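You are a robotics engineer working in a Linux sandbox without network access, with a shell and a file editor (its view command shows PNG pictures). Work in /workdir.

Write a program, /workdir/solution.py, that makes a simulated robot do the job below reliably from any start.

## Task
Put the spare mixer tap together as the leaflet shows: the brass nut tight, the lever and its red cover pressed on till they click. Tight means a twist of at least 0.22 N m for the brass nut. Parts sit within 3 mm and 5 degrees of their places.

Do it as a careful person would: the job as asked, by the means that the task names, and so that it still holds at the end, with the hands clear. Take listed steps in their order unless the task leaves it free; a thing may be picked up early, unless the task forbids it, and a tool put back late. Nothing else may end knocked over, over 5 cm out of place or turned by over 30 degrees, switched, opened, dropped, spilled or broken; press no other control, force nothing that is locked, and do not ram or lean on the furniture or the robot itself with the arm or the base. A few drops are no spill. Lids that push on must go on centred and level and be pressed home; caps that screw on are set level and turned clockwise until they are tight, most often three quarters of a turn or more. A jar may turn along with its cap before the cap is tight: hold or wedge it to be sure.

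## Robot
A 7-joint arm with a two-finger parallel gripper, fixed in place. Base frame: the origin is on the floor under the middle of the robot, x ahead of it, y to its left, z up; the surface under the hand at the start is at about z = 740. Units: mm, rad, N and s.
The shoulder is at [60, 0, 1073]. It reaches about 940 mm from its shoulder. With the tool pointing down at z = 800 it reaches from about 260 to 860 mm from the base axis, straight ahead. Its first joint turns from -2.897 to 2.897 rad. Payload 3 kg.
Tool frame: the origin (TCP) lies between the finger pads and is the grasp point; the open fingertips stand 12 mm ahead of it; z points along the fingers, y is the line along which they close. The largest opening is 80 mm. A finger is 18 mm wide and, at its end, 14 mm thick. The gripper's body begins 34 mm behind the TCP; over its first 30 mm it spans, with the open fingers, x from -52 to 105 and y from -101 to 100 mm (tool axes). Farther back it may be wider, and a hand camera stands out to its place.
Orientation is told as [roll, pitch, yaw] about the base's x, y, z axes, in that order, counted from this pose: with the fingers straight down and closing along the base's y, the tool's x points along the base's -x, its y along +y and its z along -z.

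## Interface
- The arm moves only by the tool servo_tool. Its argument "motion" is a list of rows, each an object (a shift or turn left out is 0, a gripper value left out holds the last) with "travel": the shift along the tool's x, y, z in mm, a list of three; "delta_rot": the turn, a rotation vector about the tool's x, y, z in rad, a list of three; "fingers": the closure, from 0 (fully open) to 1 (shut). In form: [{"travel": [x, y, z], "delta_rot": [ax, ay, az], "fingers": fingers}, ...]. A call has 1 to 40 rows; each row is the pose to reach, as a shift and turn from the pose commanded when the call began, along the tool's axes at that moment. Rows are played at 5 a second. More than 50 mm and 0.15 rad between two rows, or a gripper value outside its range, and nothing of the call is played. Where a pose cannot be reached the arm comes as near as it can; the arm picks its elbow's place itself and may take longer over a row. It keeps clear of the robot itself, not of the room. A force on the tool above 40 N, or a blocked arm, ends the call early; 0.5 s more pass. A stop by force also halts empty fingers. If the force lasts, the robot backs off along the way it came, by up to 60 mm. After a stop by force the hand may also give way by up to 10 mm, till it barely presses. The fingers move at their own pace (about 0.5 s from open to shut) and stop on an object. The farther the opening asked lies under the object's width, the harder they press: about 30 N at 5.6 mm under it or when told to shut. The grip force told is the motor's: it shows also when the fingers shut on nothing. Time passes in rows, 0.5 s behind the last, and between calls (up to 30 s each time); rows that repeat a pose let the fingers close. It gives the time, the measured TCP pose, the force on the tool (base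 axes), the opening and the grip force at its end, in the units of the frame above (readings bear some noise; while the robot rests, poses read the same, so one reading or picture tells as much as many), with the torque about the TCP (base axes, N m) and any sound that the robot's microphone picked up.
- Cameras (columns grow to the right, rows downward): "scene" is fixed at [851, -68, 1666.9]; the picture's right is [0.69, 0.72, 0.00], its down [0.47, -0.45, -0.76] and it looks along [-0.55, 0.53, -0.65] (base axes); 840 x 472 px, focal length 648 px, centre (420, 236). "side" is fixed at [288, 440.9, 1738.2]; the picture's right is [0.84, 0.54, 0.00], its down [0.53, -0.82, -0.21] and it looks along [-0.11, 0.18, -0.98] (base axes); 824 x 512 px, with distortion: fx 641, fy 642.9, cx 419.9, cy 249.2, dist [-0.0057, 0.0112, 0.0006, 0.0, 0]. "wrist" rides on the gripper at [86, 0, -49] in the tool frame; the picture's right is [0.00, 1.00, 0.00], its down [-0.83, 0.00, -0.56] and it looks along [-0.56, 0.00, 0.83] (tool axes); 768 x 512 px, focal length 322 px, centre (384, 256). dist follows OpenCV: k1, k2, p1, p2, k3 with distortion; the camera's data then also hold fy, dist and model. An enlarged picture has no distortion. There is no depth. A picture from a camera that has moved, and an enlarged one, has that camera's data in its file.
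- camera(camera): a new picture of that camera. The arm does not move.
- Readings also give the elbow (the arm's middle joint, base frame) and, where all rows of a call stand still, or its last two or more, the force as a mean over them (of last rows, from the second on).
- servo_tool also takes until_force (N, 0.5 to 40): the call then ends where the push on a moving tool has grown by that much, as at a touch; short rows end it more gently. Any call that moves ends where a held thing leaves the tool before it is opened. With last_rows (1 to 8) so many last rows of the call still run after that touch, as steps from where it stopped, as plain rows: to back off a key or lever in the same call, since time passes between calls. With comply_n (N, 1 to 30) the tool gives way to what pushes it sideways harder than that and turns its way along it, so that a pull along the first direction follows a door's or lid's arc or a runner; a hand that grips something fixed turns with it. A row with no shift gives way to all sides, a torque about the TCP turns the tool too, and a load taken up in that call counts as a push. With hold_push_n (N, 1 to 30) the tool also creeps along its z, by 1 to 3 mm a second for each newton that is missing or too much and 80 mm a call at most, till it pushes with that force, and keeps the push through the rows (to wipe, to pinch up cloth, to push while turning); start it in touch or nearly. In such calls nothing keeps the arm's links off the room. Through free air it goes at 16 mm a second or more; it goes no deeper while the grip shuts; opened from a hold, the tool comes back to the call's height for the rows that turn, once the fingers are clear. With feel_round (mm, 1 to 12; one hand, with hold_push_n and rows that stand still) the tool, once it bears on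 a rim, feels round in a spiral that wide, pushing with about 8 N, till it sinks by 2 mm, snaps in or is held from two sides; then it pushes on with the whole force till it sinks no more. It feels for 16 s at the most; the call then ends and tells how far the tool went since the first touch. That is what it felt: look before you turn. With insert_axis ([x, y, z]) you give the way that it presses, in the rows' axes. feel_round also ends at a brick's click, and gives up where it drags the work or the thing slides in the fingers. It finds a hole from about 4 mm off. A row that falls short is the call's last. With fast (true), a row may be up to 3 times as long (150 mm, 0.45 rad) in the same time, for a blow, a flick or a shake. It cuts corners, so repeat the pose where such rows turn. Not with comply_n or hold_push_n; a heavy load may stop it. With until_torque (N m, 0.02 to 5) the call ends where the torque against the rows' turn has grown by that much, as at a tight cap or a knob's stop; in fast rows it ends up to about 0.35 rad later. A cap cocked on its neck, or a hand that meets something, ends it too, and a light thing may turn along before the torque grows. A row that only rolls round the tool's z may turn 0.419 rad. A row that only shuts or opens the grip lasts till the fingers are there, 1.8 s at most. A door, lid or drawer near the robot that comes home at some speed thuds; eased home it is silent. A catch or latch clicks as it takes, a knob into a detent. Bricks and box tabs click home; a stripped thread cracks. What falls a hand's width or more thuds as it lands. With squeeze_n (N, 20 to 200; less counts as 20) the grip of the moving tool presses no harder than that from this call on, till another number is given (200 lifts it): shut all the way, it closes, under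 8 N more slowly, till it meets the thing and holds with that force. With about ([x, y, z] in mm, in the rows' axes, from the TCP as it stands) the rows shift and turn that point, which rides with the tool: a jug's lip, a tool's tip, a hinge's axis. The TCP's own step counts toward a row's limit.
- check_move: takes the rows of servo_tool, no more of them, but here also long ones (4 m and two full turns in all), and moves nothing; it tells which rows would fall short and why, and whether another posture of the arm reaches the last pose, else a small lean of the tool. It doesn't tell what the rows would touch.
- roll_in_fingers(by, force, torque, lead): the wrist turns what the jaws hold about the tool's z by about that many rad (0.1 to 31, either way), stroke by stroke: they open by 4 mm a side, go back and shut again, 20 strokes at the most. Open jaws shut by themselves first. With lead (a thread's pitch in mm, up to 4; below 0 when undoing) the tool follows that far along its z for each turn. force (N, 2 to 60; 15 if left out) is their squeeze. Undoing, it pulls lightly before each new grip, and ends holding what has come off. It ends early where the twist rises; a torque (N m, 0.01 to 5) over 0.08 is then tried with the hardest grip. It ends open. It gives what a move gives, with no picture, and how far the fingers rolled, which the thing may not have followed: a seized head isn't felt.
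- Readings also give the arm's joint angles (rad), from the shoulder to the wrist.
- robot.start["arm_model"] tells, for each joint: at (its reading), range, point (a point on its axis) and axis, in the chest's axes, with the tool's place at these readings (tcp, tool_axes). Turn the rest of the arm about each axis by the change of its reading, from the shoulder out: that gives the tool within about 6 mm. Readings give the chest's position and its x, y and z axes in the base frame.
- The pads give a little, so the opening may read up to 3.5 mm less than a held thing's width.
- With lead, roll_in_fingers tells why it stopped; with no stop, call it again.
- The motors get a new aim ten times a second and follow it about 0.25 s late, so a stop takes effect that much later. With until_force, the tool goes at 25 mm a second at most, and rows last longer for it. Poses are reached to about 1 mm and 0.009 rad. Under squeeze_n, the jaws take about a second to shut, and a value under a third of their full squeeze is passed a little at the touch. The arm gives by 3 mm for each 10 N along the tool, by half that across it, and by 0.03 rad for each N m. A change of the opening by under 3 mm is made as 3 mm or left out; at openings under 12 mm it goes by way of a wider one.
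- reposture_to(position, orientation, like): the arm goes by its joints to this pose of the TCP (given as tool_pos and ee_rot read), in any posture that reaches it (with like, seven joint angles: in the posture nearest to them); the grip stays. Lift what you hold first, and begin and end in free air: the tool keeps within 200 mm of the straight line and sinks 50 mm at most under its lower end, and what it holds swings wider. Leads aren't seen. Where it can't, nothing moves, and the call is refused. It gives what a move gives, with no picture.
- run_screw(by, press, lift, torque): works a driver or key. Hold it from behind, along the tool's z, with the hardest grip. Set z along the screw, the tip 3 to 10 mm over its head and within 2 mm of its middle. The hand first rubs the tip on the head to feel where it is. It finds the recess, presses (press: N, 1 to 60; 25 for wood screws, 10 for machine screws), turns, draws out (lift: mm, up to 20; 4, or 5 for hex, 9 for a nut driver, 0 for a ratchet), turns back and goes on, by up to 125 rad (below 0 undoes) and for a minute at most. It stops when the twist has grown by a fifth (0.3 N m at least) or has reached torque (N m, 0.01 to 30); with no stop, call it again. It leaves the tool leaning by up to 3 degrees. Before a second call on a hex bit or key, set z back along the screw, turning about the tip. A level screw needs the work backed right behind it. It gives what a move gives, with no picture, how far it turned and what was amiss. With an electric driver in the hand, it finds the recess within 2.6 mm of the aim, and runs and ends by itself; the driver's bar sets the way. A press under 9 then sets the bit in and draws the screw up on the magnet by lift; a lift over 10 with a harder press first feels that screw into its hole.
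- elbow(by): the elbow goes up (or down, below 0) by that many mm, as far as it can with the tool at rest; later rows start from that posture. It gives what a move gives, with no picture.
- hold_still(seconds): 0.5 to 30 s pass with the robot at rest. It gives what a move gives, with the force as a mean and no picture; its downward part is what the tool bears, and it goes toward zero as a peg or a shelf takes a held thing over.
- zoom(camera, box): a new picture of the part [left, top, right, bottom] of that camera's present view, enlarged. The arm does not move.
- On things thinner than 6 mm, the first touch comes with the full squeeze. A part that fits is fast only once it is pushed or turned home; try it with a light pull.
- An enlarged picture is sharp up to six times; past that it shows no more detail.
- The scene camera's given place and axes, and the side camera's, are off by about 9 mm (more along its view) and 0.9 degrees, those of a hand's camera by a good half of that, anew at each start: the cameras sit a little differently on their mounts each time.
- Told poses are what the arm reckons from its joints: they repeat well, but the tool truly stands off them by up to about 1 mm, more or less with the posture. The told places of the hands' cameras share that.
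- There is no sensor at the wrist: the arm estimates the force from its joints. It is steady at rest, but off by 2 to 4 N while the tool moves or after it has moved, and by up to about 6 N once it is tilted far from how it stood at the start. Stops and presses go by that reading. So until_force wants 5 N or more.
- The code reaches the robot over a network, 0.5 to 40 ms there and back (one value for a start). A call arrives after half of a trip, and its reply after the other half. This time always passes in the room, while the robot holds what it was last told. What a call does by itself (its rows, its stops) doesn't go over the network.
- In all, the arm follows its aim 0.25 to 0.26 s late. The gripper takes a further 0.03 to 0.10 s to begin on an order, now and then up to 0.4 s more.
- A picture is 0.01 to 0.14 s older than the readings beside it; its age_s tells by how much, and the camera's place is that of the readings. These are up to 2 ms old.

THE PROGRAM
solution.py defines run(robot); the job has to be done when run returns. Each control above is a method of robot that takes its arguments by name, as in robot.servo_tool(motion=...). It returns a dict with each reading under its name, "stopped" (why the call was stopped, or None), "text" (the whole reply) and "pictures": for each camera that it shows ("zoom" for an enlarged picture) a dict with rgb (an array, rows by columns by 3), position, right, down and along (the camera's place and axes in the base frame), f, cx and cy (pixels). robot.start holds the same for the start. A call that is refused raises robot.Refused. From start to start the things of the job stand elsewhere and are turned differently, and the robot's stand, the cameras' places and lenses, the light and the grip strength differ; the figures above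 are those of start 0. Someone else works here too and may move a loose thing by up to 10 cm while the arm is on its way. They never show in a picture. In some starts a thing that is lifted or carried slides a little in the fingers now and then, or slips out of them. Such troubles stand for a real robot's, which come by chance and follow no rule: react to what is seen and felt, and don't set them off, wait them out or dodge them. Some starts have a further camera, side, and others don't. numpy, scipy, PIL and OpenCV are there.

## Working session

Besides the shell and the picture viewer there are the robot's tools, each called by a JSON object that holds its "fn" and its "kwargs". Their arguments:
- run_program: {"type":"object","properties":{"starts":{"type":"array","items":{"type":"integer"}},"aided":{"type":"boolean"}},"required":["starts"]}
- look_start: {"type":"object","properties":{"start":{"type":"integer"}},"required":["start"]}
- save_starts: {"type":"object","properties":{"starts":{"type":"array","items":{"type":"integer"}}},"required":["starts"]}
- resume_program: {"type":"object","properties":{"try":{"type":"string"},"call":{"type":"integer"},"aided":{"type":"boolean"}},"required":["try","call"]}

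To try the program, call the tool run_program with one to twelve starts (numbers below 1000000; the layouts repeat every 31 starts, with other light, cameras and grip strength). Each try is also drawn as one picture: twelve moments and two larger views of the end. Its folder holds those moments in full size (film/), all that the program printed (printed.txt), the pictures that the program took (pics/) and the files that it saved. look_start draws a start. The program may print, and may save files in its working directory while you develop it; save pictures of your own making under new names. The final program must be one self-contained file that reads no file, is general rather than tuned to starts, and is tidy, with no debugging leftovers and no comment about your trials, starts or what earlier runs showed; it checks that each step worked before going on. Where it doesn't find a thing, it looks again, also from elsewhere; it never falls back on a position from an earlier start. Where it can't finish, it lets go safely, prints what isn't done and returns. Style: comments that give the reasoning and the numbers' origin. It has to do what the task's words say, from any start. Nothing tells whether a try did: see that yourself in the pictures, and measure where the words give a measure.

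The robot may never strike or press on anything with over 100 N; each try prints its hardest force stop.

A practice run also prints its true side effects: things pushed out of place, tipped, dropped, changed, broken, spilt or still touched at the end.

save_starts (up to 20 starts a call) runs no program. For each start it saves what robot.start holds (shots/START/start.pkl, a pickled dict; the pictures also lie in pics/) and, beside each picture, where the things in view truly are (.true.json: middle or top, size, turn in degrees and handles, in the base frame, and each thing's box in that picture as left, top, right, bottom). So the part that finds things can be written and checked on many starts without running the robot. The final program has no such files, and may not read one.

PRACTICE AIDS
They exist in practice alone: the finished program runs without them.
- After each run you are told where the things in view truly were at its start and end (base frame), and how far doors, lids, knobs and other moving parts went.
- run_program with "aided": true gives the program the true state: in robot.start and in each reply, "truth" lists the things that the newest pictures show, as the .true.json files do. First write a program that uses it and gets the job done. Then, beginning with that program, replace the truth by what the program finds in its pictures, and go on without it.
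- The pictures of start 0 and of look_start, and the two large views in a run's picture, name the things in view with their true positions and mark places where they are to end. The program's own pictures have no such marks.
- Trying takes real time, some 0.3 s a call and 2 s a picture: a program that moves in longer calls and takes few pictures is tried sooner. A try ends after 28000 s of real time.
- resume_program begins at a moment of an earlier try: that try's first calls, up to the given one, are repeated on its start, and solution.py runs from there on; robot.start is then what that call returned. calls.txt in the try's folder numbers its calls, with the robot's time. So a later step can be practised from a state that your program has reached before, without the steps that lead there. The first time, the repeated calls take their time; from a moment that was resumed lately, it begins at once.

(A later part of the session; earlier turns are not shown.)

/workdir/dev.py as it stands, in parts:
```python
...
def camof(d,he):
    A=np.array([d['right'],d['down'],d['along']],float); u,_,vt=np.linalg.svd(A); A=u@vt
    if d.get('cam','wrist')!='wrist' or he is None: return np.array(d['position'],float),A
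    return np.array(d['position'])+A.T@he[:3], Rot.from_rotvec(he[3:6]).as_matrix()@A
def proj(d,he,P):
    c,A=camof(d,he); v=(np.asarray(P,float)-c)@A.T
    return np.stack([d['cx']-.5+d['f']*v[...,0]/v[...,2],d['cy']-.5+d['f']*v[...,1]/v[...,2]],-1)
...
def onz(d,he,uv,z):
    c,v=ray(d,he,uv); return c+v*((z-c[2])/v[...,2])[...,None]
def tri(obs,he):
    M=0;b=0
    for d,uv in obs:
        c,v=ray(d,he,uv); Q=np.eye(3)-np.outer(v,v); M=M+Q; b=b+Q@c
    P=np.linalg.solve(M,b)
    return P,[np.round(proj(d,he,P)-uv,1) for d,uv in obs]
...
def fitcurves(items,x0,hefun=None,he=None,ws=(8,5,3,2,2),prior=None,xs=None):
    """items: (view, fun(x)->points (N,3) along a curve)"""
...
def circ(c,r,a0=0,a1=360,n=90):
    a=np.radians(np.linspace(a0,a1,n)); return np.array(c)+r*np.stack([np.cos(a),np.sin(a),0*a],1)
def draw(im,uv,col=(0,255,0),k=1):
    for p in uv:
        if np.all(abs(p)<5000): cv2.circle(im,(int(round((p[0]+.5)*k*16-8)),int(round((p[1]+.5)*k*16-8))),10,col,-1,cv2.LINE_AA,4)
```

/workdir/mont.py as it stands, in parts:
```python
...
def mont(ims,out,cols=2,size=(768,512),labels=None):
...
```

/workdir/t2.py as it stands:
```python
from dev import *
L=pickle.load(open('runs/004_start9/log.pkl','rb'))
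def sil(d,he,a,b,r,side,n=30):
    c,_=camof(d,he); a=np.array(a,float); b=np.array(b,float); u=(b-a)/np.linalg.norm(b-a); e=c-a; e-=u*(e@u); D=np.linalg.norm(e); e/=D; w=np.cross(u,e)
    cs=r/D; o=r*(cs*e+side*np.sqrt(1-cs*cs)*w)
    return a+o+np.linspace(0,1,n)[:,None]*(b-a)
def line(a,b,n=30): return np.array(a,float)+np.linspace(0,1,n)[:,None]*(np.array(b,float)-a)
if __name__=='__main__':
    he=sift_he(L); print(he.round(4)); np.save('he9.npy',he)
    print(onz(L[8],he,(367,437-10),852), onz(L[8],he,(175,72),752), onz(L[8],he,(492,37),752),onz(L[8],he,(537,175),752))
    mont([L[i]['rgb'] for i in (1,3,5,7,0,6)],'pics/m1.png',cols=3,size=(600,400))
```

View /workdir/pics/m1.png

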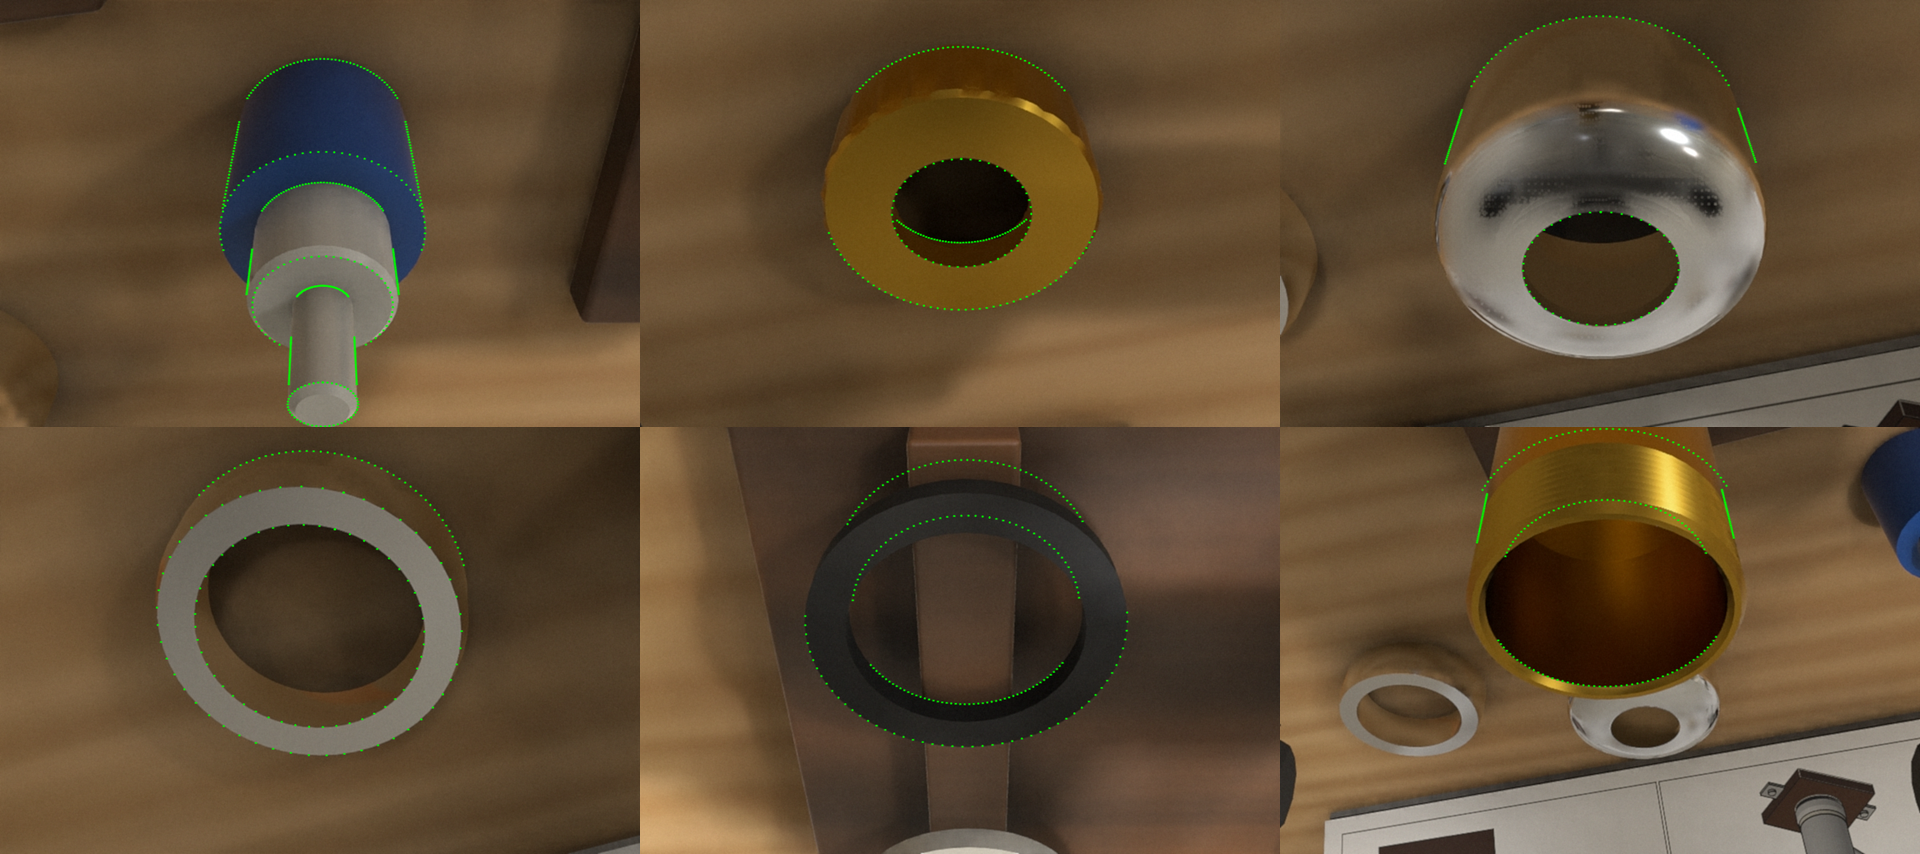

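View /workdir/pics/m2.png

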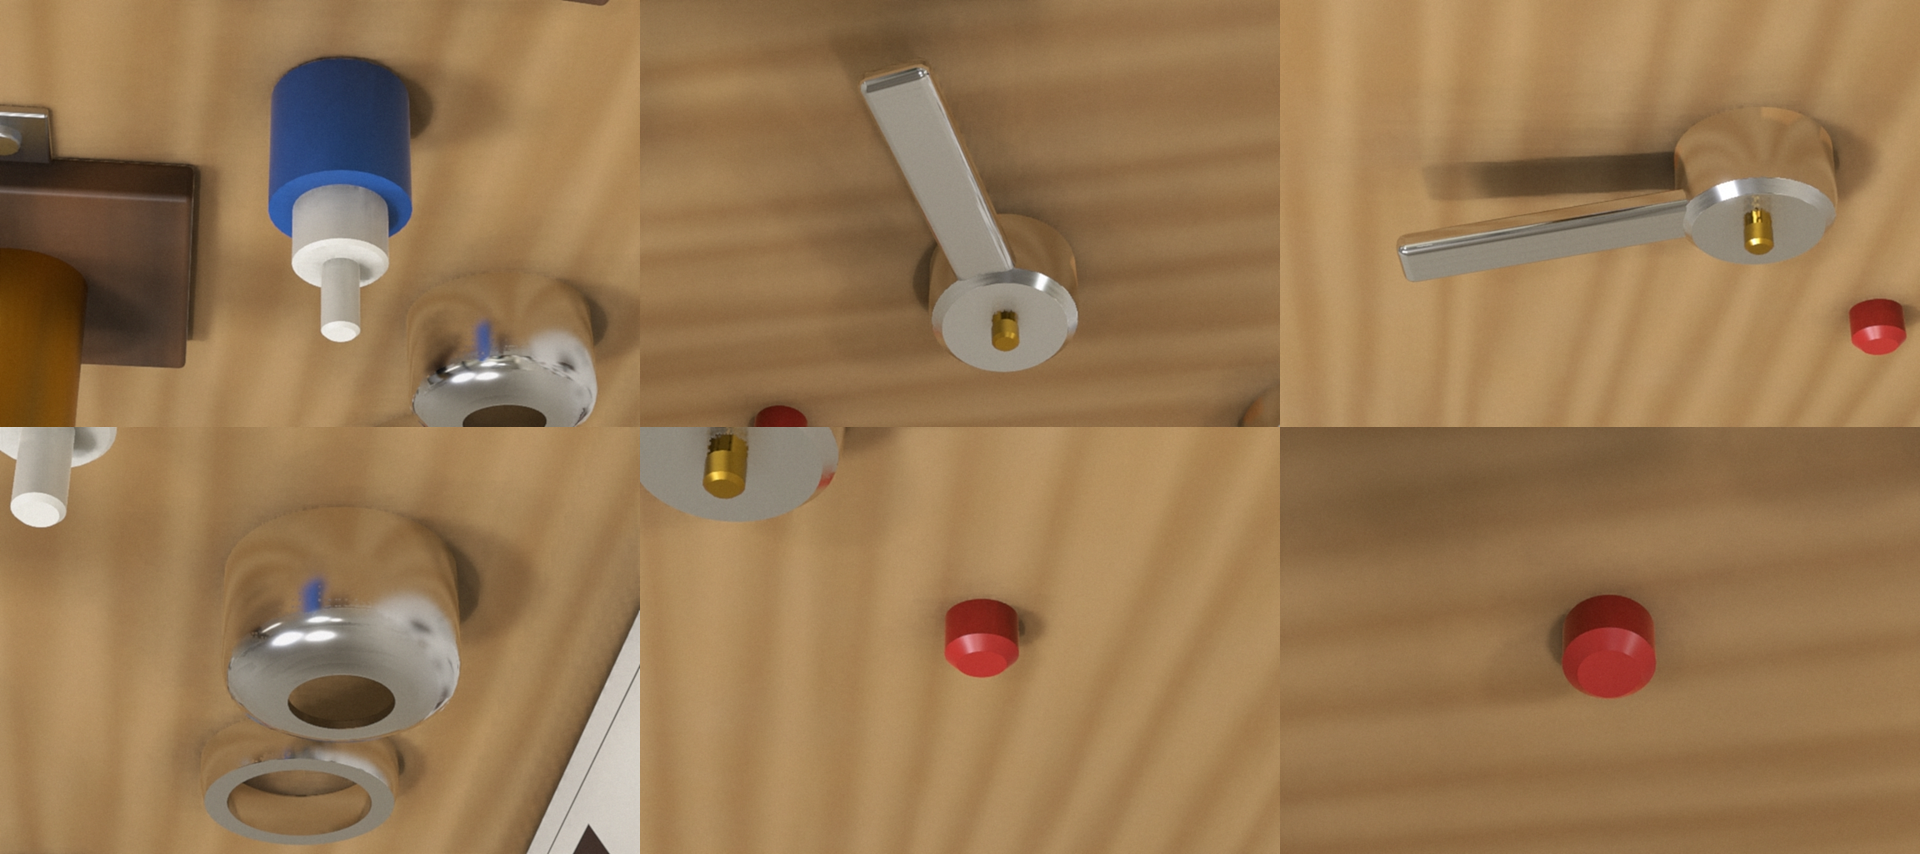

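```bash
cd /workdir; cat > t10.py <<'E'
from t2 import *
np.set_printoptions(suppress=True,precision=1,linewidth=200)
he=np.array([-1.14,1.733,12.126,-0.002,0.001,-0.009])
k=1.2
a,b=L[18],L[19]
pin=tri([(a,((1007-640)*k,339*k)),(b,((1760-1280)*k,247*k))],he); print(pin)
o=pin[0]; yaw=np.radians(97); R=Rot.from_euler('z',yaw).as_matrix()
for n,u,v in (('end1',(866,93),(1400,251)),('end2',(925,79),(1412,280)),('top',(1005,328),(1759,228)),('root1',(960,277),(1686,204)),('root2',(1006,267),(1688,228))):
    P,e=tri([(a,((u[0]-640)*k,u[1]*k)),(b,((v[0]-1280)*k,v[1]*k))],he); print(n,(P-o)@R+[0,0,36],e)
im=cv2.resize(b['rgb'][100:360,120:700],None,fx=3,fy=3,interpolation=cv2.INTER_CUBIC)
def dr(P,c=(0,255,0)): draw(im,proj(b,he,np.asarray(P)@R.T+o-[0,0,36])-[120,100],c,k=3)
for r,z in ((21.5,0),(21.5,24),(18.5,27),(3.2,35)): dr(circ([0,0,z],r))
for y in(-9,9):
    for dz in (0,-7): dr(line([-21,y,23+dz],[-97,y,33+dz]),(255,0,0))
cv2.imwrite('pics/m1.png',im[...,::-1])
c=tri([(L[22],((1608-1280)*k,(673-427)*k)),(L[23],((982-640)*k,(664-427)*k))],he); print(c)
for d in (L[22],L[23]):
    p,_=camof(d,he); az=np.degrees(np.arctan2(*(p[:2]-c[0][:2])[::-1]))
    print(fitcurves([(d,lambda x:circ([x[0],x[1],753],x[2])),(d,lambda x:circ([x[0],x[1],x[4]],x[3],az-90,az+90)),(d,lambda x:circ([x[0],x[1],x[5]],x[3],az-80,az+80))],np.r_[onz(d,he,proj(d,he,c[0]),753)[:2],6,9,749.5,740],he=he))
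E
python3 t10.py
```

```text
(array([455.6, 673.9, 769.4]), [array([-0.6,  3.4]), array([-2.3, -2.8])])
end1 [-95.2  -6.6  35.2] [array([  5., -20.]), array([12.5, 12.4])]
end2 [-94.4   6.2  46.4] [array([-3.3, 15.6]), array([-10. ,  -9.2])]
top [ 0.5 -0.4 30.2] [array([-0.2,  0.9]), array([-0.6, -0.7])]
root1 [-16.9  -8.   19.7] [array([  2.4, -11.3]), array([7.6, 9.1])]
root2 [-20.6   5.3  31.3] [array([-2. , 10.9]), array([-7.5, -8.5])]
(array([541.9, 730.7, 752.5]), [array([-0.3,  1.5]), array([-0.8, -0.9])])
(array([541.6, 730.2,   6. ,   9. , 749.7, 740. ]), [(65, -0.01, 0.14), (69, -0.02, 0.1), (78, 0.01, 0.07)])
(array([541.3, 730.7,   5.9,   8.9, 749.8, 740.2]), [(53, -0.03, 0.15), (71, -0.01, 0.18), (78, 0.0, 0.07)])
```

View /workdir/pics/m1.png

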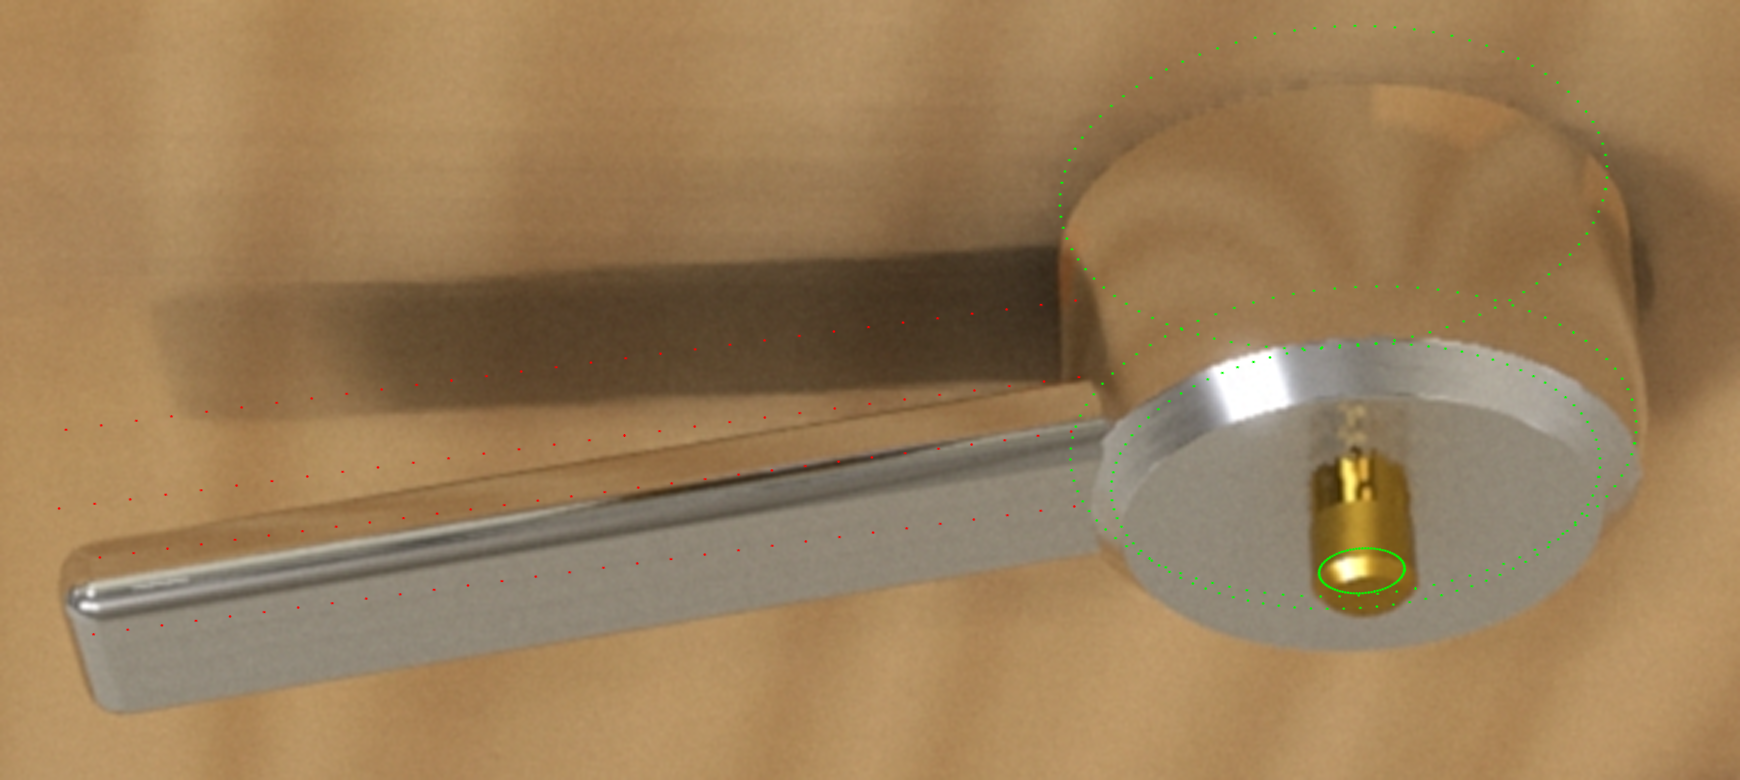

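```bash
cd /workdir; cat > t11.py <<'E'
from t2 import *
np.set_printoptions(suppress=True,precision=2,linewidth=200)
he=np.array([-1.14,1.733,12.126,-0.002,0.001,-0.009])
# x,y,yaw, r hub, z shoulder, r top, z top, r pin, z pin, half bar, z bar at 25, z bar at 92, x end, dx, dy
x0=np.r_[455.6,673.9,np.radians(97),21.5,760.5,18.8,763.3,3.8,770,8.3,761.5,775,96,0,0]
items=[]
for j,d in enumerate((L[18],L[19])):
    W=lambda x,P,j=j:np.asarray(P,float)@Rot.from_euler('z',x[2]).as_matrix().T+[x[0]+j*x[13],x[1]+j*x[14],0]
    p,_=camof(d,he); az=np.degrees(np.arctan2(p[1]-x0[1],p[0]-x0[0])-x0[2])
    items+=[(d,lambda x,W=W,az=az:W(x,circ([0,0,740],x[3],az-(20 if abs(az)>120 else 70),az+70))),(d,lambda x,W=W,az=az:W(x,circ([0,0,x[4]],x[3],az-70,az+70))),(d,lambda x,W=W:W(x,circ([0,0,x[6]],x[5]))),
      (d,lambda x,W=W,az=az:W(x,circ([0,0,x[8]],x[7]-1,az+110,az+250,20))),(d,lambda x,W=W:W(x,line([-x[12],-6,x[11]+.5],[-x[12],6,x[11]+.5],15)))]
    for s in(-1,1): items+=[(d,lambda x,W=W,s=s:W(x,line([-25,s*x[9],x[10]],[-92,s*x[9],x[11]]))),(d,lambda x,W=W,s=s,d=d:sil(d,he,W(x,[0,0,764]),W(x,[0,0,769]),x[7],s,8))]
xs=np.ones(len(x0)); xs[2]=.01
x,st=fitcurves(items,x0,he=he,xs=xs,prior=lambda x:x[13:]*3,ws=(8,6,4,3,2)); print(x,st)
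ims=[]
for d in (L[18],L[19]):
    im=cv2.resize(d['rgb'],None,fx=2,fy=2,interpolation=cv2.INTER_CUBIC)
    for e,f in items:
        if e is d: draw(im,proj(d,he,f(x)),k=2)
    ims.append(im[120:920,220:1420])
mont(ims,'pics/m1.png',size=(900,600))
E
python3 t11.py
```

```text
[455.8  672.16   1.69  21.33 762.9   18.03 765.87   3.64 771.68   8.16 761.69 777.07  94.8   -1.84   1.52] [(15, 0.55, 0.55), (51, -0.06, 0.15), (70, 0.04, 0.11), (13, 0.08, 0.2), (13, 0.01, 0.05), (17, -0.3, 0.66), (5, 0.0, 0.07), (13, -0.15, 0.34), (4, -0.17, 0.17), (52, -0.01, 0.35), (61, 0.0, 0.35), (52, -0.13, 0.39), (16, -0.04, 0.09), (10, -0.13, 0.2), (4, 0.08, 0.53), (7, -0.19, 0.22), (15, 0.27, 0.58), (6, -0.16, 0.16)]
```

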